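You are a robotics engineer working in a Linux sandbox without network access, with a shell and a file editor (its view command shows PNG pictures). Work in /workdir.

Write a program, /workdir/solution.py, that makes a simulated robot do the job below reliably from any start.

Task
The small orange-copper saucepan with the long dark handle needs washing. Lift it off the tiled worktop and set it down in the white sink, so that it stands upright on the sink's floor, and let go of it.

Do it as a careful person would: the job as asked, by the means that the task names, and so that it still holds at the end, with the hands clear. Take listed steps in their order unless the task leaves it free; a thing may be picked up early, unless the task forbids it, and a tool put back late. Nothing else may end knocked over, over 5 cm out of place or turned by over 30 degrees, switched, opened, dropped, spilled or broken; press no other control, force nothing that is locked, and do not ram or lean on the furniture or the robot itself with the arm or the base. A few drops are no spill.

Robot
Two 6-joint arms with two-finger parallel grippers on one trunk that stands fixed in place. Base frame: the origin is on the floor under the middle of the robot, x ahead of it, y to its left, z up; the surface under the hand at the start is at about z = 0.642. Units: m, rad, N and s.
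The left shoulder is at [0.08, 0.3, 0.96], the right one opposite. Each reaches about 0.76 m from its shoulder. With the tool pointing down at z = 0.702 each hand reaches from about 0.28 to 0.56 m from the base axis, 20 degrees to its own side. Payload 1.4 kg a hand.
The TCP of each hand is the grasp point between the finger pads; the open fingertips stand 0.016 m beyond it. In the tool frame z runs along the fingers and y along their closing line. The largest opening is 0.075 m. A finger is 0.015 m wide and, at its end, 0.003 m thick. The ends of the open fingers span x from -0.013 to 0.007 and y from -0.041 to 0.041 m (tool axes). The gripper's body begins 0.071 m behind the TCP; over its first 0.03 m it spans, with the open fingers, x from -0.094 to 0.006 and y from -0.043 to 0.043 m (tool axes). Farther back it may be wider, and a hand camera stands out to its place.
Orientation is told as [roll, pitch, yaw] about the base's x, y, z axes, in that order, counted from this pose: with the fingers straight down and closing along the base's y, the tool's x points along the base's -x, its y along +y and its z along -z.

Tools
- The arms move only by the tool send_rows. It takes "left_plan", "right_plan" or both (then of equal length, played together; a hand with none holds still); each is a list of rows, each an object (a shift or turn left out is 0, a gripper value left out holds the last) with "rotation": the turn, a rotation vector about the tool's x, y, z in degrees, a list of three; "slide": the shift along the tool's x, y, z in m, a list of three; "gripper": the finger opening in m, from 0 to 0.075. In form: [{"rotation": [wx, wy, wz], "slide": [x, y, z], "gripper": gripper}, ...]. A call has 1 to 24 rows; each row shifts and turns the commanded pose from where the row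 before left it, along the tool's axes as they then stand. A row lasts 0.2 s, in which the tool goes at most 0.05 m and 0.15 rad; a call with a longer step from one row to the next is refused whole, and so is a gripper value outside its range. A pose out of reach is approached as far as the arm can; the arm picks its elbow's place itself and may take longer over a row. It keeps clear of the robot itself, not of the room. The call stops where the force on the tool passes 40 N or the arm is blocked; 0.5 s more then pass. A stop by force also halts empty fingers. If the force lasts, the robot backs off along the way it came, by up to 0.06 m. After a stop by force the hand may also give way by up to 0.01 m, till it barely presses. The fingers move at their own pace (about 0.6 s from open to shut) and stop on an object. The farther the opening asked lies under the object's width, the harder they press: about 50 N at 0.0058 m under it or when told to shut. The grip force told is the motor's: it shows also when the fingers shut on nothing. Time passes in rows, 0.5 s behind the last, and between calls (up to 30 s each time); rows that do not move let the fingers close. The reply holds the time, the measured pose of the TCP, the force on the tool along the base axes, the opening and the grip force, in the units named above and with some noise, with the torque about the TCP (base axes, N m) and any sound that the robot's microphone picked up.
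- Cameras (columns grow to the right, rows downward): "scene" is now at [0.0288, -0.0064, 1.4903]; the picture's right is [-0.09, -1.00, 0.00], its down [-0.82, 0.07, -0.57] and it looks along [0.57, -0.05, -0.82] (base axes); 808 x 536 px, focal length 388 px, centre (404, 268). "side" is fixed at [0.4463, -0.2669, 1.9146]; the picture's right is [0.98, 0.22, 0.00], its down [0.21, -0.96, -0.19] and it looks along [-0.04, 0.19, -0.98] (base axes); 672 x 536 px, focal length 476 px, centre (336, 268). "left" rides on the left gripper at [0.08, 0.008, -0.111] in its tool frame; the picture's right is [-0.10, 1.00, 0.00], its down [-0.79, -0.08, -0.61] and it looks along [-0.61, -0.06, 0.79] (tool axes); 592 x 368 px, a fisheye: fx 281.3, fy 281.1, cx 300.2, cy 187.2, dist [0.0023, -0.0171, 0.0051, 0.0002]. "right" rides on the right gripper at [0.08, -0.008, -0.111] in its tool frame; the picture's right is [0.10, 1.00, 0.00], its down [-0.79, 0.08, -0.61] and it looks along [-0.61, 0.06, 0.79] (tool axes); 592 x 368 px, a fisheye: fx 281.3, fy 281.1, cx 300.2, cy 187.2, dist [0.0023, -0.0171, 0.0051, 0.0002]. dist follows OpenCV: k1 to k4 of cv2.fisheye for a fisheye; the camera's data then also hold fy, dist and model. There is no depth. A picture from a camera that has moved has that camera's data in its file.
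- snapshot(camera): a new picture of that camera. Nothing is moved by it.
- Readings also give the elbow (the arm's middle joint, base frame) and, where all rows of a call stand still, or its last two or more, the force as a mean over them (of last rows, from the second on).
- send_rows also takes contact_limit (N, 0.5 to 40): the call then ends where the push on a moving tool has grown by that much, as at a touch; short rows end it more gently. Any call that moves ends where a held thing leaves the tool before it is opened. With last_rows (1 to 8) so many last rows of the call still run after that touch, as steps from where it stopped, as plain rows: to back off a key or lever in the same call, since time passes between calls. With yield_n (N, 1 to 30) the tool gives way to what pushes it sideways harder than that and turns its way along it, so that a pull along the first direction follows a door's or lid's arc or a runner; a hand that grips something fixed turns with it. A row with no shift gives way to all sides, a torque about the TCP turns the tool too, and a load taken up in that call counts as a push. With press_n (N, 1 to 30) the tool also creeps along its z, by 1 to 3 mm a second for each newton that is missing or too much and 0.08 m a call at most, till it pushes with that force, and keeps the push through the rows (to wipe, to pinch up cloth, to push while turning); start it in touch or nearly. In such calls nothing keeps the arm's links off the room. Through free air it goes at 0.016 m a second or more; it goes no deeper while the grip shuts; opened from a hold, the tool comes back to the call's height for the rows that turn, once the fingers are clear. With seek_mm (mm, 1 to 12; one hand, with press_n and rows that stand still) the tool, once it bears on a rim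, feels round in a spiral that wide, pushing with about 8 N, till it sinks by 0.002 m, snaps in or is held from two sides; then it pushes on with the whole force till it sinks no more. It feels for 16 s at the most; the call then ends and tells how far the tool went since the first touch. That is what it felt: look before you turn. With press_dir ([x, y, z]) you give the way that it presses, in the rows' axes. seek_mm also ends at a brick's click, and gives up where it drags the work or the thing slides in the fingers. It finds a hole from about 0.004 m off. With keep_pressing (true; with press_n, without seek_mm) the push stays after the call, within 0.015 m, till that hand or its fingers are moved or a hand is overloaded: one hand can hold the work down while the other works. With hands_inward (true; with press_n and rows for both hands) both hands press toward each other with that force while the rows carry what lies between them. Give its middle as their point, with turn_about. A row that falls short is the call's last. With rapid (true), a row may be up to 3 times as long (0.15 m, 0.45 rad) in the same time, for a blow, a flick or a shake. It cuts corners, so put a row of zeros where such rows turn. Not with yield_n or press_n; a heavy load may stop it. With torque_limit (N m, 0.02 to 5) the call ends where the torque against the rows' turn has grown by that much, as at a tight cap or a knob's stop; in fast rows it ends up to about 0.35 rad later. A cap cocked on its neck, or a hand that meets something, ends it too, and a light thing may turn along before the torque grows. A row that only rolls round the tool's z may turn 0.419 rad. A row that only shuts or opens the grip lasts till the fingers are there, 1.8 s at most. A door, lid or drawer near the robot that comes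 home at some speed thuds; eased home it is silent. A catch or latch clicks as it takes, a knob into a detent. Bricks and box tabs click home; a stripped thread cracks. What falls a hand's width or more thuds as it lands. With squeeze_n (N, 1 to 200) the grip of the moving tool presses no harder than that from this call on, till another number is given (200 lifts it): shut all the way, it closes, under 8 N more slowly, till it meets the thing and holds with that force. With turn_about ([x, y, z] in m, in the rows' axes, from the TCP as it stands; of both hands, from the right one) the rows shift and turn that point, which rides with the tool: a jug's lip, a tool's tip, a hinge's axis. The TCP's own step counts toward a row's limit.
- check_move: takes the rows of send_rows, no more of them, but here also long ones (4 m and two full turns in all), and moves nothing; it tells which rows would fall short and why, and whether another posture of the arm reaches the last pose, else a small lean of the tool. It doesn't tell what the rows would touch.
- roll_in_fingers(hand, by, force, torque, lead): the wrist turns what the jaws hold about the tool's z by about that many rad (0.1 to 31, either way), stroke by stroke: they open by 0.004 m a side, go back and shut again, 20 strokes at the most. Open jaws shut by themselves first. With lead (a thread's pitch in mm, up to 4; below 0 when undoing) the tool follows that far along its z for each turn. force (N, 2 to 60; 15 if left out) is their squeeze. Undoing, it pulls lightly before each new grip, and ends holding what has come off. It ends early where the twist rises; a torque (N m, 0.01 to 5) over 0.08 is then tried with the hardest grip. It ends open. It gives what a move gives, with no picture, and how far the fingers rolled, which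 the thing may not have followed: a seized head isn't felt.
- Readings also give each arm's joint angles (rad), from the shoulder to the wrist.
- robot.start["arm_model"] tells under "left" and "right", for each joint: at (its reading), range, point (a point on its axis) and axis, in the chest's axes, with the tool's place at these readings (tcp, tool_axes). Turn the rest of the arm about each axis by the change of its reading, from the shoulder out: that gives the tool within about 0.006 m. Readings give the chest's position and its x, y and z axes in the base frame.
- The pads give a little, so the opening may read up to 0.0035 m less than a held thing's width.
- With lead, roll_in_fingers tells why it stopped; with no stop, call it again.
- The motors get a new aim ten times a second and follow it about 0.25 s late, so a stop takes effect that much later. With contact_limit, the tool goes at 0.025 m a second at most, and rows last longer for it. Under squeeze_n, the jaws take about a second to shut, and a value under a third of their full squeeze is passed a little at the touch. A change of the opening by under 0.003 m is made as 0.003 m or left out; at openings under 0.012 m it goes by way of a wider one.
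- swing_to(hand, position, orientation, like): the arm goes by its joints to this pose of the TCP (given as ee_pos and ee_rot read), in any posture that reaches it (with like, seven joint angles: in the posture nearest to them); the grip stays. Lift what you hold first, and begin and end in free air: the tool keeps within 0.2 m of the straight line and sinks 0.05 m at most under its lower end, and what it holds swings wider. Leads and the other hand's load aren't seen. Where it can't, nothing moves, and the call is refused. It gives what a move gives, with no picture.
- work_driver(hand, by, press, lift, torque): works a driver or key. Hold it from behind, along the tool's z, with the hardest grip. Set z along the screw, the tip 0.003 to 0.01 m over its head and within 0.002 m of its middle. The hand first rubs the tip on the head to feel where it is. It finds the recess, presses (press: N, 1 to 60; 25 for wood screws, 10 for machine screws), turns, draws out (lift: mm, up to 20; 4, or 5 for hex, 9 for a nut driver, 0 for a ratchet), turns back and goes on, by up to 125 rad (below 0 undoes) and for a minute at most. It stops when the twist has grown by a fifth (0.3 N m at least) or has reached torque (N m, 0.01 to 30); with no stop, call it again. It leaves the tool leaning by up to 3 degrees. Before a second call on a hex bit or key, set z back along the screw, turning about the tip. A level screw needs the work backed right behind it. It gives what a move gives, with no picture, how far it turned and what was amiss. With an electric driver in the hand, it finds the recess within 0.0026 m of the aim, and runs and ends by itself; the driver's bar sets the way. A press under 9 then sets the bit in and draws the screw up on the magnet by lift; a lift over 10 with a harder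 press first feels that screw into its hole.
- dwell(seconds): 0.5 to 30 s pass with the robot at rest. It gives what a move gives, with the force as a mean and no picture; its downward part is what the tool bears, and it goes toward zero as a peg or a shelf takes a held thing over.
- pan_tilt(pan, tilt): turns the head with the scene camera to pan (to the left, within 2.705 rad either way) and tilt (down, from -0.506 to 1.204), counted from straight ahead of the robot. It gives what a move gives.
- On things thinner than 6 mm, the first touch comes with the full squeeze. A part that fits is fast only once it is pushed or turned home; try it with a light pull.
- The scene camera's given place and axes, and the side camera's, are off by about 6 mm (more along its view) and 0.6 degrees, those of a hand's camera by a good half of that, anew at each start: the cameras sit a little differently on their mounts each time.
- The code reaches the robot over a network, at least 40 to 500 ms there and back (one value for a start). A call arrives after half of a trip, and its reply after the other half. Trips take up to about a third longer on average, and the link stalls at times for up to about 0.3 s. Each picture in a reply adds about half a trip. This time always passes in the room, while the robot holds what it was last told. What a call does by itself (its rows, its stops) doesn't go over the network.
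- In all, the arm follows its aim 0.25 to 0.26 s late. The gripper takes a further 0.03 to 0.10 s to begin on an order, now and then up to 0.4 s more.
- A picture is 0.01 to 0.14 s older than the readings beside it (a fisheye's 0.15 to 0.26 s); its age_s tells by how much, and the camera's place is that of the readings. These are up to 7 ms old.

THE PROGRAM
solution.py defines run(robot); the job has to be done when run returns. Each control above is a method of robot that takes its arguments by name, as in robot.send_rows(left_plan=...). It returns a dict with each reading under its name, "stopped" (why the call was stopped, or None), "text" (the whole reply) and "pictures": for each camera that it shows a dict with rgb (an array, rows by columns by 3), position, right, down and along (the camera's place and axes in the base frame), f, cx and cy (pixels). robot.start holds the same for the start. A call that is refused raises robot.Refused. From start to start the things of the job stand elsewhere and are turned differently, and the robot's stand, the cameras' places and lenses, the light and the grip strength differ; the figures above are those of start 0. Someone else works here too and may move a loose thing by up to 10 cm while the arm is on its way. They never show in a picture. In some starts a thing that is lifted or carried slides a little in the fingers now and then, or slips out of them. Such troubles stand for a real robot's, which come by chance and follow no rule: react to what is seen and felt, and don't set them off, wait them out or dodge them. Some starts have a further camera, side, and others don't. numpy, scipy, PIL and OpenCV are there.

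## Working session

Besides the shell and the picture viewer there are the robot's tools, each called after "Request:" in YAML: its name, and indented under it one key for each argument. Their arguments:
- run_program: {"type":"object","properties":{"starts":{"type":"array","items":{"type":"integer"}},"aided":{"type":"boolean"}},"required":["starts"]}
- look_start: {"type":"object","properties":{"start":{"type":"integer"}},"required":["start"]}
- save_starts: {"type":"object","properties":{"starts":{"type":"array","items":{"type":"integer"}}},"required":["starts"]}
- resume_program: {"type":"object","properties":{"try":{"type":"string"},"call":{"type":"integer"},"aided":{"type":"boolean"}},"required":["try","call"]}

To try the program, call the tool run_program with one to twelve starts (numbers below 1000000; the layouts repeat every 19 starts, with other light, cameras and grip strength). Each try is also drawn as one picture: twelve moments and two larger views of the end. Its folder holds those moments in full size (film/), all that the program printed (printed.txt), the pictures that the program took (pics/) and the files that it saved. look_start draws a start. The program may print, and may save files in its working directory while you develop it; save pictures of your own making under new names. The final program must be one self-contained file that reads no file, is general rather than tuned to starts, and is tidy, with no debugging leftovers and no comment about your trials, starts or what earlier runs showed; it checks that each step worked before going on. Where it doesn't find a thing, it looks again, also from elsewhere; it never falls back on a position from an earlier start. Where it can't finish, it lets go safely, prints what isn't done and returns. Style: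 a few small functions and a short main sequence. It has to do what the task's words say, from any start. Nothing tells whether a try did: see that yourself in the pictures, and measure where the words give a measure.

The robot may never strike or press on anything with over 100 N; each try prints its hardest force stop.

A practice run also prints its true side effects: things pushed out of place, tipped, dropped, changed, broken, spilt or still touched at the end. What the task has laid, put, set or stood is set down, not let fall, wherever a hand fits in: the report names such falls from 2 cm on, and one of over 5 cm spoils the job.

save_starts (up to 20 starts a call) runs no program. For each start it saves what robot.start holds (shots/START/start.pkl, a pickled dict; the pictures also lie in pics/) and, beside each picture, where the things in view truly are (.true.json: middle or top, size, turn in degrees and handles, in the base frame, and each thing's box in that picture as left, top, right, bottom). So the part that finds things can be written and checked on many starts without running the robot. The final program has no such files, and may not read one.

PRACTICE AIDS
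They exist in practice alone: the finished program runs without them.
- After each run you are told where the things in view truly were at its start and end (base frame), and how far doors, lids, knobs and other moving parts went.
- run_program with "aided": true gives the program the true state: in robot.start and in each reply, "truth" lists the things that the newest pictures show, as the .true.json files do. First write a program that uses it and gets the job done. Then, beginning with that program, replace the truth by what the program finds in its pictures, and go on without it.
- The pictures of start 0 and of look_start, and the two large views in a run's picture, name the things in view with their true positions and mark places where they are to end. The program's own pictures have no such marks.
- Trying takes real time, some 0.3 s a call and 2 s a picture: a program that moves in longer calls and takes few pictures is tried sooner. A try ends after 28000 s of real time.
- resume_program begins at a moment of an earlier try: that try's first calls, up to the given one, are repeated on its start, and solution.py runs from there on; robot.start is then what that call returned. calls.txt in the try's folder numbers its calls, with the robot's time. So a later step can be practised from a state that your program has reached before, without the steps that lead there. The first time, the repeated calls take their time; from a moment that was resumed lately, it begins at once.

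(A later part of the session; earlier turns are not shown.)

```bash
cd /workdir; grep -v '1.06 ' runs/006_start3/log.txt | awk '/RES TROUBLE/{for(i=NR-9;i<NR;i++)print a[i]; print; getline; print; print "--"} {a[NR]=$0}' | cut -c1-150; grep -v '1.06 ' runs/006_start3/log.txt | tail -16 | cut -c1-140
```

```text
  t2.4 l aim [0.495 0.299 1.02  0.    0.45 ] err [ 2  1 -4] [0 1 0] sag [-2 -1  4] [ 0 -1  0] Fz -0.7 gap 0.075 0.1  
   PAN scene [0.341 0.302] -92.0 tilt 0 [0.338, 0.217, 0.915] [[0.335, 0.123, 0.952]]
  t14.6 l aim [ 0.327  0.374  1.007 -0.175  0.436] err [0 4 4] [ 0 -1  0] sag [ 0 -4 -4] [0 1 0] Fz 2.6 gap 0.075 0.0  
   PAN left [0.341 0.302] -92.0 tilt 0 [0.338, 0.217, 0.915] [[0.335, 0.123, 0.952]]
  t17.5 l aim [ 0.353  0.369  0.912 -0.175  0.436] err [1 5 4] [ 0 -1  0] sag [-1 -5 -4] [0 1 0] Fz 2.4 gap 0.075 0.1  
  t18.8 l aim [ 0.352  0.364  0.908 -0.175  0.436] err [1 4 4] [ 0 -1  0] sag [-1 -4 -4] [0 1 0] Fz 1.9 gap 0.075 0.0  
  t20.8 l aim [ 0.352  0.364  0.908 -0.175  0.436] err [1 7 3] [-1  0  1] sag [-1 -7 -3] [ 1  0 -1] Fz 1.4 gap 0.0032 52.9  
  t22.5 l aim [ 0.353  0.369  0.932 -0.175  0.436] err [-12   9 -13] [-1  3  1] sag [12 -9 13] [ 1 -3 -1] Fz -8.5 gap 0.0032 53.0  
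  t24.7 l aim [ 0.353  0.369  0.952 -0.175  0.436] err [ 9 -2 13] [ 1 -3 -1] sag [ 2 -7  1] [ 0 -1  0] Fz -1.0 gap 0.0 33.7 stopped in row 5 (left han
RES TROUBLE 25 0.052 the left arm stopped: stopped in row 5 (left hand): the held thing left the tool; the commanded pose is now the measured one
   PAN left [0.338 0.314] -82.0 tilt 0 [0.35, 0.229, 0.915] [[0.362, 0.135, 0.952]]
--
   PAN left [0.338 0.314] -82.0 tilt 0 [0.35, 0.229, 0.915] [[0.362, 0.135, 0.952]]
  t41.7 l aim [ 0.35   0.381  0.9   -0.175  0.436] err [1 5 6] [ 0 -1  0] sag [-1 -5 -6] [0 1 0] Fz 1.8 gap 0.075 0.1  
  t43.0 l aim [ 0.349  0.376  0.894 -0.175  0.436] err [0 4 5] [0 0 0] sag [ 0 -4 -5] [0 0 0] Fz 1.8 gap 0.075 0.1  
  t44.8 l aim [ 0.349  0.376  0.894 -0.175  0.436] err [0 6 2] [-1  0  1] sag [ 0 -6 -2] [ 1  0 -1] Fz 0.3 gap 0.004 52.5  
  t46.6 l aim [ 0.35   0.381  0.92  -0.175  0.436] err [-12   9 -14] [-2  4  1] sag [12 -9 14] [ 2 -4 -1] Fz -9.6 gap 0.004 53.6  
  t48.6 l aim [ 0.35   0.381  0.94  -0.175  0.436] err [-2  8 -5] [-1  2  0] sag [ 14 -15  20] [ 3 -5 -1] Fz -7.5 gap 0.004 53.1  
  t49.9 l aim [ 0.35   0.381  0.94  -0.175  0.436] err [0 1 2] [0 0 0] sag [ 13 -16  19] [ 3 -5 -1] Fz -7.1 gap 0.004 52.8  
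   PAN left [0.335 0.32 ] -86.0 tilt 5 [0.341, 0.235, 0.973] [[0.349, 0.144, 1.016]]
  t53.6 l aim [ 0.46   0.227  0.94  -0.175  0.436] err [-16  49  20] [ 2 -5 -1] sag [ 28 -66  -1] [1 0 0] Fz 0.2 gap 0.0 40.7 stopped in row 10 (left 
RES TROUBLE 25 0.04 the left arm stopped: stopped in row 10 (left hand): the held thing left the tool; the commanded pose is now the measured one
   PAN left [0.368 0.196] 16.0 tilt 0 [0.45, 0.22, 0.915] [[0.541, 0.246, 0.952]]
--
   PAN left [0.446 0.206] 2.0 tilt 0 [0.531, 0.209, 0.915] [[0.625, 0.213, 0.952]]
  t176.1 l aim [ 0.457  0.273  0.905 -0.175  0.908] err [0 5 4] [0 0 0] sag [ 0 -5 -4] [0 0 0] Fz 1.1 gap 0.0747 0.1  
  t177.4 l aim [ 0.457  0.268  0.901 -0.175  0.908] err [2 4 7] [0 0 0] sag [-2 -4 -7] [0 0 0] Fz 2.6 gap 0.0747 0.0  
  t179.4 l aim [ 0.457  0.268  0.901 -0.175  0.908] err [3 3 7] [ 1 -1  1] sag [-3 -3 -7] [-1  1 -1] Fz 0.9 gap 0.0082 53.0  
  t181.1 l aim [ 0.457  0.273  0.925 -0.175  0.908] err [ -6   3 -14] [0 2 1] sag [ 6 -3 14] [ 0 -2 -1] Fz -6.1 gap 0.0082 53.4  
  t182.7 l aim [ 0.457  0.273  0.945 -0.175  0.908] err [-21   7 -29] [-1  7  0] sag [ 26 -10  43] [ 1 -9 -1] Fz -10.4 gap 0.0082 52.9  
  t184.7 l aim [ 0.457  0.273  0.945 -0.175  0.908] err [-10   6 -10] [-1  3  0] sag [ 32 -15  56] [  2 -12  -1] Fz -9.1 gap 0.0082 53.0  
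   PAN left [0.42  0.219] -10.0 tilt 5 [0.504, 0.204, 0.934] [[0.6, 0.188, 0.963]]
  t187.1 l aim [ 0.46   0.227  0.945 -0.175  0.908] err [ 25 -10  46] [  2 -10   0] sag [ 3 -5 11] [ 0 -2  0] Fz -2.6 gap 0.0 40.1 stopped in row 5 (l
RES TROUBLE 52 0.045 the left arm stopped: stopped in row 5 (left hand): the held thing left the tool; the commanded pose is now the measured one
   PAN left [0.432 0.205] -6.0 tilt 0 [0.517, 0.196, 0.915] [[0.612, 0.185, 0.952]]
--
   PAN left [0.432 0.205] -6.0 tilt 0 [0.517, 0.196, 0.915] [[0.612, 0.185, 0.952]]
  t205.4 l aim [ 0.444  0.272  0.89  -0.175  0.436] err [4 2 6] [-1 -1  0] sag [-4 -2 -6] [1 1 0] Fz 1.8 gap 0.075 0.0  
  t206.7 l aim [ 0.44   0.27   0.884 -0.175  0.436] err [3 4 5] [-1 -1  0] sag [-3 -4 -5] [1 1 0] Fz 1.1 gap 0.075 0.0  
  t208.5 l aim [ 0.44   0.27   0.884 -0.175  0.436] err [4 5 5] [-1 -1  1] sag [-4 -5 -5] [ 1  1 -1] Fz 0.9 gap 0.0063 52.6  
  t210.2 l aim [ 0.444  0.272  0.91  -0.175  0.436] err [-19   9 -16] [-2  5  1] sag [19 -9 16] [ 2 -5 -1] Fz -7.2 gap 0.0063 53.1  
  t212.0 l aim [ 0.444  0.272  0.93  -0.175  0.436] err [ -2   6 -10] [-1  2  0] sag [ 19 -14  28] [ 3 -7 -1] Fz -7.7 gap 0.0063 52.6  
  t213.5 l aim [ 0.444  0.272  0.93  -0.175  0.436] err [ 0  2 -2] [0 1 0] sag [ 19 -15  31] [ 3 -8 -1] Fz -7.8 gap 0.0065 53.5  
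   PAN left [0.43  0.212] -10.0 tilt 7 [0.514, 0.197, 0.956] [[0.609, 0.184, 0.988]]
  t215.7 l aim [ 0.46   0.227  0.93  -0.175  0.436] err [ 8 -2 18] [ 0 -4 -1] sag [ 10 -13  13] [ 3 -4 -1] Fz -1.2 gap 0.0029 53.1  
  t217.3 l aim [ 0.46   0.267  0.93  -0.175  0.436] err [ 10 -19  13] [ 4 -4  0] sag [ 1  6 -1] [-1  0  0] Fz -0.5 gap 0.0027 53.3  
   PAN left [0.44  0.182] -1.0 tilt 25 [0.525, 0.181, 0.901] [[0.627, 0.179, 0.895]]
RES lean 25 h 0.03 side 1 turn -4 z 0.889 0.8888 gap 0.0063 0.0065 0.0027 53.3 tilt 7 25 dz handle -0.043 sag [ 3. -8. -1.]
  t220.1 l aim [ 0.46   0.267  0.897 -0.175  0.436] err [ 10 -13  38] [ 4 -5 -1] sag [ -9  18 -39] [-5  5  1] Fz 16.9 gap 0.0032 53.2  
  t221.3 l aim [ 0.46   0.267  0.889 -0.175  0.436] err [  9 -13  46] [ 5 -6 -1] sag [ -9  13 -46] [-5  6  1] Fz 17.5 gap 0.003 52.7  
  t223.3 l aim [ 0.46   0.267  0.889 -0.175  0.436] err [3 1 3] [0 0 0] sag [-3 -1 -3] [0 0 0] Fz -0.4 gap 0.075 0.0  
  t225.8 l aim [ 0.434  0.272  0.984 -0.175  0.436] err [ 2  0 -6] [0 0 0] sag [-2  0  6] [0 0 0] Fz -1.5 gap 0.075 0.0  
```

```bash
cd /workdir; ls -la . dev runs; cat dev/p_head.py; cat dev/p_plan.py
```

```text
.:
total 48
drwxr-xr-x  7 agent agent  4096 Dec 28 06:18 .
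drwxr-xr-x 22 root  root   4096 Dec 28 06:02 ..
drwxr-xr-x  2 agent agent  4096 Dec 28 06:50 dev
drwxr-xr-x  2 agent agent  4096 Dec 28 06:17 pics
drwxr-xr-x 11 agent agent  4096 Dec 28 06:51 runs
drwxr-xr-x 21 agent agent  4096 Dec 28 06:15 shots
-rw-r--r--  1 agent agent 19996 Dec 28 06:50 solution.py
drwxr-xr-x  3 agent agent  4096 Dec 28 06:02 start0

dev:
total 84
drwxr-xr-x 2 agent agent  4096 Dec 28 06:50 .
drwxr-xr-x 7 agent agent  4096 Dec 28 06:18 ..
-rw-r--r-- 1 agent agent   853 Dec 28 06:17 common.py
-rw-r--r-- 1 agent agent  2685 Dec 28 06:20 lib0.py
-rw-r--r-- 1 agent agent   755 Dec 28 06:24 mont.py
-rw-r--r-- 1 agent agent  1039 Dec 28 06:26 ortho.py
-rw-r--r-- 1 agent agent  1047 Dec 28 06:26 ov.py
-rw-r--r-- 1 agent agent  3247 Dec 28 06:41 p_aided.py
-rw-r--r-- 1 agent agent  3820 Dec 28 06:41 p_arm.py
-rw-r--r-- 1 agent agent  1110 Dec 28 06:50 p_dbg.py
-rw-r--r-- 1 agent agent  2233 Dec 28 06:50 p_exp.py
-rw-r--r-- 1 agent agent  2534 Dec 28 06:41 p_head.py
-rw-r--r-- 1 agent agent 10299 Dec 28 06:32 p_plan.py
-rw-r--r-- 1 agent agent 12806 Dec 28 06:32 pl.py
-rw-r--r-- 1 agent agent  1036 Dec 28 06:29 t2.py
-rw-r--r-- 1 agent agent   798 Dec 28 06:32 tplan.py

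runs:
total 44
drwxr-xr-x 11 agent agent 4096 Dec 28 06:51 .
drwxr-xr-x  7 agent agent 4096 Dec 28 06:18 ..
drwxr-xr-x  4 agent agent 4096 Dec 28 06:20 002_start1
drwxr-xr-x  4 agent agent 4096 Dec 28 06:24 003_start1
drwxr-xr-x  4 agent agent 4096 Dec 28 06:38 004_start0
drwxr-xr-x  4 agent agent 4096 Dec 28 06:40 004_start1
drwxr-xr-x  4 agent agent 4096 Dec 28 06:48 005_start2
drwxr-xr-x  4 agent agent 4096 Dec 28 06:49 005_start3
drwxr-xr-x  4 agent agent 4096 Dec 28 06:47 005_start8
drwxr-xr-x  4 agent agent 4096 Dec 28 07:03 006_start3
drwxr-xr-x  4 agent agent 4096 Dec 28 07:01 006_start6
"""Put the copper saucepan into the sink.

The pan is pinched by its wall, which keeps it level (by the handle it swings down).
Where no single arm reaches both the pan and the sink's floor, the left one first
sets it on the worktop's corner beside the sink, and the right one takes it from there.

A pan or the sink is placed by (x, y, direction); a hand by (x, y, z, yaw, lean).
"""
from collections import namedtuple
from functools import cache
from itertools import product

import cv2
import numpy as np
from scipy.spatial.transform import Rotation

# The kitchen, with the middle of the sink as the origin of x and y.
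WORKTOP_Z, SINK_FLOOR_Z = 0.86, 0.642
SINK_INNER, SINK_OUTER = np.array([0.188, 0.324]), np.array([0.22, 0.355])
DRAIN_RADIUS = 0.045
CORNER = (-0.14, 0.415)  # where the pan changes hands
COUNTER = np.array([  # boxes: lowest and highest corner
    [[-0.23, -2, 0], [-0.188, 2, 0.86]], [[0.188, -2, 0], [0.5, 2, 0.86]],
    [[-0.23, 0.324, 0], [0.5, 2, 0.86]], [[-0.23, -2, 0], [0.5, -0.324, 0.86]]])
FITTINGS = np.array([
    [[0.02, 0.665, 0], [0.5, 2, 1.06]], [[-0.01, 0.73, 0], [0.5, 0.77, 1.04]],  # appliances
    [[0.07, -0.02, 1.09], [0.5, 0.02, 1.35]], [[0.24, -0.13, 0], [0.5, 0.2, 1.0]],  # tap
    [[-0.12, -2, 0], [0.5, -0.44, 1.02]], [[0.4, -2, 0], [0.5, 2, 2]]])  # dish rack, wall

# The pan. Its handle is given by (distance from the pan's axis, height).
PAN_RADIUS, PAN_HEIGHT = 0.07, 0.08
HANDLE = np.array([[0.075, 0.067], [0.11, 0.086], [0.24, 0.104]])

# The robot. The hand is covered by balls (x, y, z, radius) in the tool frame.
ARM_BASE = {"left": np.array([0.06, 0.3, 0.96]), "right": np.array([0.06, -0.3, 0.96])}
UPPER_ARM, FOREARM, WRIST_LINK = 0.264, 0.2523, 0.0738
WRIST_IN_TOOL = np.array([-0.044, 0, -0.1665])
HAND_BALLS = np.array(
    [[x, s * y, z, r] for s in (1, -1) for x, y, z, r in
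     [(-0.005, 0.04, -0.01, 0.012), (-0.02, 0.048, -0.055, 0.024), (-0.065, 0.05, -0.08, 0.028)]]
    + [[-0.044, 0, -0.095, 0.05], [-0.044, 0, -0.16, 0.042],
       [0.04, 0, -0.12, 0.014], [0.085, 0, -0.115, 0.024]])
OPEN = 0.075
LEANS, UPRIGHT_LEAN = np.radians([15, 25, 35, 45, 52]), np.radians(27)

GRIP_HEIGHT = 0.052  # of the TCP over the pan's bottom
LIFT = 0.045
HOVER = 0.095  # height of the open hand over its gripping place
AMPLE, ENOUGH, LEAST = 0.045, 0.025, 0.005  # clearances

Grip = namedtuple("Grip", "hand side lean turn")
Plan = namedtuple("Plan", "margin grip goal floor")
FOLDED = (0.27, 1.06, 0.0, 0.5)  # distance, z, yaw and lean of a hand that is drawn in


# ---------------------------------------------------------------- geometry

def wrap(angle):
    return (angle + np.pi) % (2 * np.pi) - np.pi


def vector(*parts):
    return np.stack(np.broadcast_arrays(*parts), -1).astype(float)


def grid(*axes):
    return np.array(list(product(*axes)), float)


def to_base(place, points):
    """Points given in the frame of a pan or the sink, in the base frame."""
    x, y, a = np.moveaxis(np.asarray(place)[..., None, :], -1, 0)
    u, v, w = np.moveaxis(points, -1, 0)
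    return vector(x + u * np.cos(a) - v * np.sin(a), y + u * np.sin(a) + v * np.cos(a), w)


def to_local(place, points):
    x, y, a = place
    u, v = points[..., 0] - x, points[..., 1] - y
    return vector(u * np.cos(a) + v * np.sin(a), v * np.cos(a) - u * np.sin(a), points[..., 2])


def tool_axes(poses):
    """Rotation matrices of hand poses; a positive lean points the fingers outward."""
    yaw, lean = poses[..., 3], poses[..., 4]
    x = vector(-np.cos(yaw) * np.cos(lean), -np.sin(yaw) * np.cos(lean), -np.sin(lean))
    y = vector(-np.sin(yaw), np.cos(yaw), 0)
    return np.stack([x, y, np.cross(x, y)], -1)


def grip_pose(grip, pans, bottom):
    """The hand's pose that holds a pan whose bottom is at the given height."""
    yaw = pans[..., 2] + grip.turn
    out = grip.side * (PAN_RADIUS - 0.002)
    return vector(pans[..., 0] - out * np.sin(yaw), pans[..., 1] + out * np.cos(yaw),
                  bottom + GRIP_HEIGHT, yaw, grip.lean)


def held_pan(grip, poses):
    """The pan's place when the hand holds it at these poses."""
    yaw, out = poses[..., 3], grip.side * (PAN_RADIUS - 0.002)
    return vector(poses[..., 0] + out * np.sin(yaw), poses[..., 1] - out * np.cos(yaw),
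                  yaw - grip.turn)


def hover_pose(poses, part=1.0):
    """The pose from which the open hand goes to a grip, or a part of the way there."""
    back = 0.6 * HOVER * np.tan(poses[..., 4])
    yaw = poses[..., 3]
    return poses + part * vector(-back * np.cos(yaw), -back * np.sin(yaw), HOVER, 0, 0)


def to_polar(hand, pose):
    """A pose as (bearing, distance, z, yaw from the bearing, lean) about the arm's base."""
    dx, dy = pose[:2] - ARM_BASE[hand][:2]
    bearing = np.arctan2(dy, dx)
    return np.array([bearing, np.hypot(dx, dy), pose[2], wrap(pose[3] - bearing), pose[4]])


def from_polar(hand, polar):
    bearing, distance, z, yaw, lean = np.moveaxis(np.asarray(polar), -1, 0)
    x, y, _ = ARM_BASE[hand]
    return vector(x + distance * np.cos(bearing), y + distance * np.sin(bearing),
                  z, bearing + yaw, lean)


def arc(hand, start, end, steps):
    """The poses on the way from start to end, swinging about the arm's base."""
    return from_polar(hand, np.linspace(to_polar(hand, start), to_polar(hand, end), steps + 1)[1:])


# ---------------------------------------------------------------- planning

def clearance(sink, balls, boxes):
    """Least distance between a set of balls and the boxes."""
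    points = to_local(sink, balls)[..., None, :]
    beyond = np.maximum(boxes[:, 0] - points, points - boxes[:, 1])
    distance = np.linalg.norm(np.maximum(beyond, 0), axis=-1).min(-1)
    return (distance - balls[..., 3]).min(-1)


def with_radius(points, radius):
    return vector(*np.moveaxis(points, -1, 0), radius)


def hand_balls(poses):
    offsets = np.einsum("...ij,nj->...ni", tool_axes(poses), HAND_BALLS[:, :3])
    return with_radius(poses[..., None, :3] + offsets, HAND_BALLS[:, 3])


def handle_points(count):
    along = np.linspace(HANDLE[0, 0], HANDLE[-1, 0], count)
    return vector(along, 0, np.interp(along, *HANDLE.T))


def pan_balls(pans, bottom):
    """One ball for the pan's body, then those of its handle."""
    points = np.vstack([[0, 0, PAN_HEIGHT / 2], handle_points(9)]) + [0, 0, bottom]
    return with_radius(to_base(pans, points), np.r_[PAN_RADIUS, np.full(9, 0.008)])


def solve_arm(hand, poses):
    """Margin to the ends of the arm's reach, and balls round its wrist and forearm."""
    axes, up = tool_axes(poses), np.array([0, 0, 1.0])
    wrist = poses[..., :3] + axes @ WRIST_IN_TOOL - ARM_BASE[hand]
    out = wrist * [1, 1, 0] / np.linalg.norm(wrist[..., :2], axis=-1, keepdims=True)
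    pitch = np.arctan2((axes[..., 2] * out).sum(-1), axes[..., 2, 2]) % (2 * np.pi)
    sin, cos = np.sin(pitch)[..., None], np.cos(pitch)[..., None]
    motor = sin * up - cos * out
    roll = np.arctan2((motor * axes[..., 1]).sum(-1), -(motor * axes[..., 0]).sum(-1))
    knuckle = wrist - WRIST_LINK * (sin * out + cos * up)
    far, high = (knuckle * out).sum(-1) - 0.02, knuckle[..., 2]
    span = np.hypot(far, high)
    cosine = (span ** 2 + FOREARM ** 2 - UPPER_ARM ** 2) / (2 * span * FOREARM)
    forearm = np.arctan2(far, high) + np.arccos(np.clip(cosine, -1, 1))
    bend = pitch - forearm - 0.2404
    margin = np.min([2 * (UPPER_ARM + FOREARM - 0.003 - span), span - 0.14,
                     0.4 * (1.536 - abs(bend)), 0.2 * (2.059 - abs(roll))], 0)
    along = np.sin(forearm)[..., None] * out + np.cos(forearm)[..., None] * up
    points = np.stack([wrist + 0.06 * motor, knuckle, knuckle - 0.08 * along,
                       knuckle - 0.16 * along], -2)
    return margin, with_radius(points + ARM_BASE[hand], 0.042)


def arm_margin(hand, poses, sink):
    reach, balls = solve_arm(hand, poses)
    balls = np.concatenate([balls, hand_balls(poses)], -2)
    return np.minimum(reach, clearance(sink, balls, np.vstack([COUNTER, FITTINGS])))


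def handle_margin(grip):
    """How far the hand stays from the pan's handle on its way to this grip."""
    pan = np.zeros(3)
    pose = grip_pose(grip, pan, 0)
    hand = np.vstack([hand_balls(hover_pose(pose, part)) for part in (0, 0.25, 0.5, 1)])[:, None]
    handle = pan_balls(pan, 0)[1:]
    distance = np.linalg.norm(hand[..., :3] - handle[:, :3], axis=-1)
    return (distance - hand[..., 3] - handle[:, 3]).min()


def lifted_pose(grip, pans):
    """The hand's pose when it has just lifted the pan off the worktop."""
    return hover_pose(grip_pose(grip, pans, WORKTOP_Z), LIFT / HOVER)


def way_in(grip, pans, floor):
    """The poses at which the hand holds the pan over these places, and at them."""
    over = grip_pose(grip, pans, WORKTOP_Z + LIFT) if floor < WORKTOP_Z else lifted_pose(grip, pans)
    return over, grip_pose(grip, pans, floor)


def station_margin(grip, pans, floor, sink):
    """Margin for taking up or setting down the pan at each of these places."""
    over, low = way_in(grip, pans, floor)
    poses = [over, low, hover_pose(low)]
    if floor < WORKTOP_Z:
        poses += [(over + low) / 2, hover_pose(low) + [0, 0, 0.1, 0, 0]]
    return arm_margin(grip.hand, np.array(poses), sink).min(0)


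def carry_margin(grip, pan, goal, floor, sink):
    way = arc(grip.hand, lifted_pose(grip, pan), way_in(grip, goal, floor)[0], 12)
    load = clearance(sink, pan_balls(held_pan(grip, way), WORKTOP_Z + LIFT), FITTINGS)
    at_start = clearance(sink, pan_balls(pan, WORKTOP_Z), FITTINGS)
    return min(arm_margin(grip.hand, way, sink).min(), load.min() + max(0, AMPLE - at_start))


class Planner:
    """Finds the grip and the goal that keep the most room all the way."""

    def __init__(self, sink):
        self.sink = sink
        turns = np.radians(np.arange(-180, 180, 12))
        grips = [Grip(*g) for g in product(ARM_BASE, (1, -1), LEANS, turns)]
        self.grips = {grip: margin for grip in grips if (margin := handle_margin(grip)) > LEAST}
        self.floor = self.floor_places(turns)
        corner = to_base(sink, grid([CORNER[0]], [CORNER[1]], turns)) + [0, 0, sink[2]]
        onward = [self.best("right", pan, SINK_FLOOR_Z) for pan in corner]
        self.corner = corner, np.array([plan.margin if plan else 0 for plan in onward])

    def floor_places(self, turns):
        """Places on the sink's floor, with the pan's margin to the walls and the drain."""
        local = grid(np.linspace(-0.09, 0.09, 10), np.linspace(-0.21, 0.21, 15), turns)
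        places = to_base(self.sink, local) + [0, 0, self.sink[2]]
        balls = pan_balls(places, SINK_FLOOR_Z)
        margin = np.min([clearance(self.sink, balls[:, :1], COUNTER),
                         0.6 * clearance(self.sink, balls[:, 1:], COUNTER),
                         np.hypot(*local[:, :2].T) - DRAIN_RADIUS - PAN_RADIUS + ENOUGH], 0)
        return places[margin > ENOUGH], margin[margin > ENOUGH]

    @cache
    def goals(self, grip, floor):
        """The few best places at which this grip sets the pan down, with their margins."""
        places, margin = self.floor if floor < WORKTOP_Z else self.corner
        near = solve_arm(grip.hand, way_in(grip, places, floor)[0])[0] > LEAST
        places = places[near]
        margin = np.minimum(margin[near], station_margin(grip, places, floor, self.sink))
        return [(places[k], margin[k]) for k in np.argsort(-margin)[:6]]

    def best(self, hand, pan, floor):
        plans = []
        for grip in (g for g in self.grips if g.hand == hand):
            if solve_arm(hand, grip_pose(grip, pan, WORKTOP_Z))[0] < LEAST:
                continue
            pick = min(self.grips[grip], station_margin(grip, pan, WORKTOP_Z, self.sink))
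            for goal, place in self.goals(grip, floor) if pick > LEAST else []:
                carry = carry_margin(grip, pan, goal, floor, self.sink)
                plans.append(Plan(min(pick, place, carry, AMPLE), grip, goal, floor))
                if carry >= min(pick, place, AMPLE):
                    break
        return max((plan for plan in plans if plan.margin > LEAST), key=worth, default=None)

    def choose(self, pan):
        """Straight into the sink if there is room for that, else by way of the corner."""
        direct = [self.best(hand, pan, SINK_FLOOR_Z) for hand in ARM_BASE]
        direct = max(filter(None, direct), key=worth, default=None)
        if direct and direct.margin >= ENOUGH:
            return direct
        corner = self.best("left", pan, WORKTOP_Z)
        if direct and (corner is None or corner.margin < direct.margin + LEAST):
            return direct
        return corner


def worth(plan):
    """Room counts most; after that, fingers that stand upright along the pan's wall."""
    return plan.margin - 0.02 * abs(plan.grip.lean - UPRIGHT_LEAN)
```

```bash
cd /workdir/dev; cat p_arm.py; cat p_aided.py; cat p_dbg.py; cat common.py; cat mont.py; cat p_exp.py; nproc; free -g
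```

```text
# ---------------------------------------------------------------- moving

class Trouble(Exception):
    """A step did not work as planned."""


class Arm:
    """One arm. Its command is the pose aimed at plus an allowance for its sag under a load."""

    def __init__(self, robot, hand):
        self.robot, self.hand, self.reply = robot, hand, robot.start
        self.reset()

    def read(self, name):
        return self.reply[f"{self.hand}_{name}"]

    def measured(self):
        """The hand's pose and its axes, as read."""
        turn = Rotation.from_euler("xyz", self.read("ee_rot"))
        yaw, pitch, _ = turn.as_euler("ZYX")
        return np.r_[self.read("ee_pos"), yaw, -pitch], turn.as_matrix() @ np.diag([-1, 1, -1])

    def reset(self):
        self.aim, axes = self.measured()
        self.command, self.allowance = (self.aim[:3], axes), np.zeros(6)

    def error(self):
        return self.measured()[0][:3] - self.aim[:3]

    def sag(self):
        """The shift and turn, in tool axes, from where the hand is to its command."""
        pose, axes = self.measured()
        turn = Rotation.from_matrix(axes.T @ self.command[1]).as_rotvec()
        return np.r_[(self.command[0] - pose[:3]) @ axes, turn]

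    def send(self, rows):
        self.reply = self.robot.send_rows(**{f"{self.hand}_plan": rows})
        log(self)
        short = "out of reach" in self.reply["text"] and "slide" in rows[0]
        if self.reply["stopped"] or short:
            self.reset()
            raise Trouble(f"the {self.hand} arm stopped: {self.reply['stopped'] or 'out of reach'}")

    def commands(self, pose, allowance, steps):
        way = np.vstack([self.aim, arc(self.hand, self.aim, pose, steps)])
        extra, axes = np.linspace(self.allowance, allowance, steps + 1), tool_axes(way)
        return (way[:, :3] + np.einsum("nij,nj->ni", axes, extra[:, :3]),
                axes @ Rotation.from_rotvec(extra[:, 3:]).as_matrix())

    def move(self, pose, pace=0.03, loaded=False):
        """Swing to the pose, by about pace (m) a row."""
        allowance = self.sag() if loaded else np.zeros(6)
        points, axes = self.commands(pose, allowance, 20)
        turns = Rotation.from_matrix(axes[:-1].transpose(0, 2, 1) @ axes[1:]).magnitude()
        length = 20 * max(np.linalg.norm(np.diff(points, axis=0), axis=1).max(), 0.27 * turns.max())
        rows = []
        for point, frame in zip(*self.commands(pose, allowance, int(length / pace) + 1)):
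            last_point, last_frame = self.command
            turn = Rotation.from_matrix(last_frame.T @ frame).as_rotvec(degrees=True)
            rows.append({"slide": ((point - last_point) @ last_frame).tolist(),
                         "rotation": turn.tolist()})
            self.command = point, frame
        self.aim, self.allowance = pose, allowance
        for first in range(0, len(rows), 24):
            self.send(rows[first:first + 24])

    def shift(self, offset, loaded=False):
        self.move(self.aim + np.r_[offset, 0, 0], 0.012, loaded)

    def fingers(self, opening):
        self.send([{"gripper": opening}, {}, {}])

    def holds_wall(self):
        return 0.002 < self.read("finger_gap") < 0.014

    def swing(self, bearing):
        """Draw the hand in, high over the worktop, and turn it to this bearing."""
        now = to_polar(self.hand, self.aim)
        if abs(now[1] - FOLDED[0]) > 0.02:
            self.move(from_polar(self.hand, [now[0], *FOLDED]))
        self.move(from_polar(self.hand, [bearing, *FOLDED]))

    def park(self):
        """Rise, then go aside, out of the head camera's view."""
        if self.aim[2] < 1.0:
            self.move(np.r_[self.aim[:2], 1.02, self.aim[3], max(self.aim[4], 0.45)], 0.02)
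        self.swing(np.sign(ARM_BASE[self.hand][1]) * 1.15)
        self.reset()

def log(arm):
    r=arm.reply; m,ax=arm.measured(); s=arm.sag()
    print('  t%.1f %s aim'%(r['time_s'],arm.hand[0]),arm.aim.round(3),'err',(arm.error()*1000).round(0).astype(int),np.degrees(Rotation.from_matrix(tool_axes(arm.aim).T@ax).as_rotvec()).round(0).astype(int),'sag',((ax@s[:3])*1000).round().astype(int),np.degrees(s[3:]).round().astype(int),'Fz',arm.read('contact_force')[2],'gap',arm.read('finger_gap'),arm.read('gripper_force'),r['stopped'] or '',[l for l in r['text'].split('\n') if 'reach' in l or 'sound' in l or 'heard' in l] or '')
def things(r): 
    t=r['truth']; t=t['things'] if isinstance(t,dict) else t
    return {x['name']:x for x in t}
def true_pan(robot,cam='scene'):
    p=things(robot.snapshot(camera=cam)).get('small copper saucepan')
    if p is None: print('   pan not seen'); return None
    a=np.radians(p['yaw']); b=np.array(p['centre'][:2])-.0855*np.array([np.cos(a),np.sin(a)])
    print('   PAN',cam,b.round(3),p['yaw'],'tilt',p['tilt'],p['centre'],p['handles']); return np.r_[b,a]
def run(robot):
    arms={h:Arm(robot,h) for h in ARM_BASE}
    sink=np.r_[things(robot.start)['kitchen sink inside']['top'][:2],0]
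    for a in arms.values(): a.park()
    robot.pan_tilt(pan=0.0,tilt=0.95)
    P=Planner(sink)
    for attempt in range(5):
        pan=true_pan(robot); plan=P.choose(pan); g=plan.grip; print('PLAN',round(plan.margin,3),g.hand,g.side,np.degrees([g.lean,g.turn]).round(),plan.goal.round(3),plan.floor)
        arm=arms[g.hand]
        try:
            low=grip_pose(g,pan,WORKTOP_Z); hov=hover_pose(low)
            arm.swing(to_polar(arm.hand,hov)[0]); arm.move(hov)
            now=true_pan(robot,arm.hand)
            if np.hypot(*(now-pan)[:2])>.015: raise Trouble('moved')
            arm.move(low,.015); 
            if np.linalg.norm(arm.error())>.005: arm.shift(-arm.error())
            now=true_pan(robot,arm.hand)
            if np.hypot(*(now-pan)[:2])>.015: arm.move(hov,.015); raise Trouble('moved')
            arm.fingers(0.0); z0=arm.measured()[0][2]
            up=lifted_pose(g,pan)
            arm.move((low+up)/2,.012); arm.move(up,.012,True); arm.move(up,.012,True); true_pan(robot,arm.hand)
            over,end=way_in(g,plan.goal,plan.floor)
            n=int(np.linalg.norm((over-up)[:2])/.15)+1
            for w in arc(arm.hand,up,over,n): arm.move(w,.018,True)
            true_pan(robot,arm.hand); true_pan(robot)
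            end[2]=z0+plan.floor-WORKTOP_Z
            if plan.floor<WORKTOP_Z: arm.move((over+end)/2,.018,True); arm.move(end+[0,0,.04,0,0],.018,True)
            arm.move(end+[0,0,.008,0,0],.01,True); true_pan(robot,arm.hand)
            arm.move(end,.01); true_pan(robot,arm.hand)
            for k in range(4):
                if arm.error()[2]>.004: break
                arm.shift([0,0,-.008]); 
            true_pan(robot,arm.hand)
            arm.fingers(OPEN); true_pan(robot,arm.hand)
            arm.move(hover_pose(end),.015); true_pan(robot,arm.hand)
            if plan.floor<WORKTOP_Z: arm.move(over+[0,0,.02,0,0])
            arm.park()
            if plan.floor<WORKTOP_Z: break
        except Trouble as e:
            print('TROUBLE',e); true_pan(robot); true_pan(robot,arm.hand); arm.fingers(OPEN); arm.park()
    true_pan(robot)

LOG=open('log.txt','w')
def say(*a): print(*a,file=LOG,flush=True)
def log(arm):
    r=arm.reply; m,ax=arm.measured(); s=arm.sag()
    say('  t%.1f %s aim'%(r['time_s'],arm.hand[0]),arm.aim.round(3),'err',(arm.error()*1000).round(0).astype(int),np.degrees(Rotation.from_matrix(tool_axes(arm.aim).T@ax).as_rotvec()).round(0).astype(int),'sag',((ax@s[:3])*1000).round().astype(int),np.degrees(s[3:]).round().astype(int),'Fz',arm.read('contact_force')[2],'gap',arm.read('finger_gap'),arm.read('gripper_force'),r['stopped'] or '',[l for l in r['text'].split('\n') if 'reach' in l or 'sound' in l or 'heard' in l] or '')
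def things(r): 
    t=r['truth']; t=t['things'] if isinstance(t,dict) else t
    return {x['name']:x for x in t}
def true_pan(robot,cam='scene',full=False):
    p=things(robot.snapshot(camera=cam)).get('small copper saucepan')
    if p is None: say('   pan not seen'); return None
    a=np.radians(p['yaw']); b=np.array(p['centre'][:2])-.0855*np.array([np.cos(a),np.sin(a)])
    say('   PAN',cam,b.round(3),p['yaw'],'tilt',p['tilt'],p['centre'],p['handles']); return p if full else np.r_[b,a]
import pickle, json, glob, numpy as np, cv2
def load(i): return pickle.load(open(f'/workdir/shots/{i}/start.pkl','rb'))
def truth(i):
    T={}
    for f in glob.glob(f'/workdir/shots/{i}/pics/*.true.json'):
        for t in json.load(open(f))['things']: T[t['name']]=t
    return T
def pan_true(p):
    a=np.radians(p['yaw']); d=np.array([np.cos(a),np.sin(a)])
    return np.array(p['centre'][:2])-0.0855*d, a
def proj(c,P):
    P=np.asarray(P,float)-np.asarray(c['position'])
    x,y,z=P@np.asarray(c['right']),P@np.asarray(c['down']),P@np.asarray(c['along'])
    if c.get('model')=='fisheye':
        r=np.hypot(x,y)+1e-12; t=np.arctan2(r,z); k=c['dist']
        td=t*(1+k[0]*t**2+k[1]*t**4+k[2]*t**6+k[3]*t**8)
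        return np.stack([c['cx']+c['f']*td*x/r,c['cy']+c['fy']*td*y/r],-1)
    return np.stack([c['cx']+c['f']*x/z,c['cy']+c['f']*y/z],-1)
import sys,cv2,numpy as np
# mont.py out cols width files...
out,cols,w=sys.argv[1],int(sys.argv[2]),int(sys.argv[3]); ims=[]
for f in sys.argv[4:]:
    crop=None
    if '@' in f: f,c=f.split('@'); crop=[int(v) for v in c.split(',')]
    im=cv2.imread(f)
    if crop: im=im[crop[1]:crop[3],crop[0]:crop[2]]
    im=cv2.resize(im,(w,int(im.shape[0]*w/im.shape[1])),interpolation=cv2.INTER_AREA if w<im.shape[1] else cv2.INTER_CUBIC)
    cv2.putText(im,'/'.join(f.split('/')[-3::2]),(3,12),0,.4,(0,255,0),1); ims.append(im)
h=max(i.shape[0] for i in ims); ims=[np.pad(i,((0,h-i.shape[0]),(0,0),(0,0))) for i in ims]
while len(ims)%cols: ims.append(np.zeros_like(ims[0]))
cv2.imwrite(out,np.vstack([np.hstack(ims[k:k+cols]) for k in range(0,len(ims),cols)]))
def run(robot):
    global GRIP_HEIGHT
    arms={h:Arm(robot,h) for h in ARM_BASE}
    sink=np.r_[things(robot.start)['kitchen sink inside']['top'][:2],0]
    arm=arms['left']; arm.park(); robot.pan_tilt(pan=0.2,tilt=0.95)
    home=np.array([sink[0]-.07,sink[1]+.5])
    for lean,height in [(25,.052),(25,.04),(45,.052),(45,.04),(35,.045),(10,.04),(52,.045),(25,.03)]:
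        GRIP_HEIGHT=height; pan=true_pan(robot,'scene' if arm.aim[2]>1.05 else 'left')
        cands=[Grip('left',s,np.radians(lean),wrap(np.radians(y)-pan[2])) for s in (1,-1) for y in range(-60,41,10)]
        cands=[g for g in cands if grip_pose(g,pan,0)[0]>pan[0]-.015] 
        g=max(cands,key=lambda g:min(handle_margin(g),station_margin(g,pan,WORKTOP_Z,sink),.03)-.001*abs(wrap(g.turn+pan[2])+.2))
        try:
            low=grip_pose(g,pan,WORKTOP_Z); hov=hover_pose(low)
            if arm.aim[2]>1.05: arm.swing(to_polar(arm.hand,hov)[0])
            arm.move(hov)
            now=true_pan(robot,arm.hand)
            if np.hypot(*(now-pan)[:2])>.015: raise Trouble('moved')
            arm.move(low,.015); 
            if np.linalg.norm(arm.error())>.005: arm.shift(-arm.error())
            z1=arm.measured()[0][2]; arm.fingers(0.0); z0=arm.measured()[0][2]; g0=arm.read('finger_gap')
            up=low+[0,0,.04,0,0]
            arm.move((low+up)/2,.012); arm.move(up,.012,True); arm.move(up,.012,True); p1=true_pan(robot,arm.hand,True); g1=arm.read('finger_gap'); s=arm.sag()
            goal=np.r_[home,pan[2]]; over=grip_pose(g,goal,WORKTOP_Z+.04)
            arm.move(over+[0,-.04,0,0,0],.018,True); arm.move(over,.018,True); p2=true_pan(robot,arm.hand,True)
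            say('RES lean',lean,'h',height,'side',g.side,'turn',round(np.degrees(g.turn)),'z',z1,z0,'gap',g0,g1,arm.read('finger_gap'),arm.read('gripper_force'),'tilt',p1['tilt'],p2['tilt'],'dz handle',round(p2['handles'][0][2]-p2['centre'][2]-.037,3),'sag',np.degrees(s[3:]).round())
            end=over.copy(); end[2]=z0
            arm.move(end+[0,0,.008,0,0],.01,True); arm.move(end,.01)
            arm.fingers(OPEN); arm.move(hover_pose(end),.015)
        except Trouble as e:
            say('RES TROUBLE',lean,height,e); true_pan(robot,arm.hand); arm.fingers(OPEN); arm.park()
2
               total        used        free      shared  buff/cache   available
Mem:               3           0           3           0           0           3
Swap:              0           0           0
```

```bash
cd /workdir; ls shots/0 shots/0/pics; ls runs/005_start3 runs/005_start3/pics | head -80; cat runs/006_start3/log.txt | grep RES; cat runs/006_start6/log.txt | grep RES; python3 dev/mont.py /tmp/m1.png 3 600 $(for i in 0 1 2 3 4 5 6 7 8; do ls shots/$i/pics/*scene.png; done)
```

```text
shots/0:
pics
start.pkl

shots/0/pics:
000_left.json
000_left.png
000_left.true.json
000_right.json
000_right.png
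000_right.true.json
000_scene.json
000_scene.png
000_scene.true.json
000_side.json
000_side.png
000_side.true.json
runs/005_start3:
calls.txt
film
film.png
pics
printed.txt
solution.py

runs/005_start3/pics:
000_left.json
000_left.png
000_right.json
000_right.png
000_scene.json
000_scene.png
000_side.json
000_side.png
010_scene.json
010_scene.png
014_right.json
014_right.png
018_right.json
018_right.png
024_scene.json
024_scene.png
025_right.json
025_right.png
032_scene.json
032_scene.png
036_right.json
036_right.png
040_right.json
040_right.png
045_scene.json
045_scene.png
046_right.json
046_right.png
053_scene.json
053_scene.png
058_right.json
058_right.png
062_right.json
062_right.png
068_right.json
068_right.png
074_right.json
074_right.png
075_scene.json
075_scene.png
080_right.json
080_right.png
082_right.json
082_right.png
083_right.json
083_right.png
085_right.json
085_right.png
088_right.json
088_right.png
094_scene.json
094_scene.png
RES TROUBLE 25 0.052 the left arm stopped: stopped in row 5 (left hand): the held thing left the tool; the commanded pose is now the measured one
RES TROUBLE 25 0.04 the left arm stopped: stopped in row 10 (left hand): the held thing left the tool; the commanded pose is now the measured one
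RES lean 45 h 0.052 side 1 turn -26 z 0.911 0.912 gap 0.0068 0.0063 0.0063 52.9 tilt 2 2 dz handle 0.0 sag [  2. -11.  -1.]
RES lean 45 h 0.04 side 1 turn -19 z 0.8995 0.8998 gap 0.0072 0.0027 0.0027 53.2 tilt 4 4 dz handle -0.007 sag [ 0. -6. -0.]
RES lean 35 h 0.045 side 1 turn -9 z 0.9044 0.905 gap 0.0063 0.0025 0.0025 53.6 tilt 8 7 dz handle -0.011 sag [-1. -4. -0.]
RES lean 10 h 0.04 side 1 turn -9 z 0.8986 0.8987 gap 0.0034 0.0034 0.0034 53.0 tilt 8 7 dz handle -0.008 sag [ 3. -6. -1.]
RES TROUBLE 52 0.045 the left arm stopped: stopped in row 5 (left hand): the held thing left the tool; the commanded pose is now the measured one
RES lean 25 h 0.03 side 1 turn -4 z 0.889 0.8888 gap 0.0063 0.0065 0.0027 53.3 tilt 7 25 dz handle -0.043 sag [ 3. -8. -1.]
RES lean 25 h 0.052 side 1 turn 103 z 0.9163 0.9145 gap 0.0038 0.0038 0.0031 56.8 tilt 1 2 dz handle 0.0 sag [ 3. -6. -1.]
RES lean 25 h 0.04 side 1 turn 106 z 0.8989 0.8987 gap 0.0034 0.0034 0.0034 56.8 tilt 3 3 dz handle 0.003 sag [ 4. -6. -1.]
RES lean 45 h 0.052 side 1 turn 106 z 0.9152 0.9156 gap 0.005 0.0046 0.0046 56.7 tilt 3 5 dz handle -0.004 sag [  3. -10.  -2.]
RES lean 45 h 0.04 side 1 turn 109 z 0.9042 0.9016 gap 0.0078 0.0078 0.0078 56.9 tilt 1 2 dz handle 0.001 sag [ 2. -9. -2.]
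RES lean 35 h 0.045 side 1 turn 120 z 0.9093 0.9073 gap 0.0066 0.0049 0.005 56.5 tilt 1 5 dz handle -0.007 sag [ 1. -7. -1.]
RES lean 10 h 0.04 side 1 turn 116 z 0.9006 0.8985 gap 0.0038 0.0038 0.0038 57.2 tilt 5 3 dz handle 0.005 sag [ 4. -4. -1.]
RES lean 52 h 0.045 side 1 turn 108 z 0.9051 0.9095 gap 0.008 0.0074 0.0074 56.7 tilt 5 6 dz handle -0.008 sag [  3. -10.  -1.]
RES lean 25 h 0.03 side 1 turn 115 z 0.8894 0.8879 gap 0.0058 0.0058 0.0058 57.1 tilt 3 3 dz handle 0.003 sag [ 3. -6. -1.]
```

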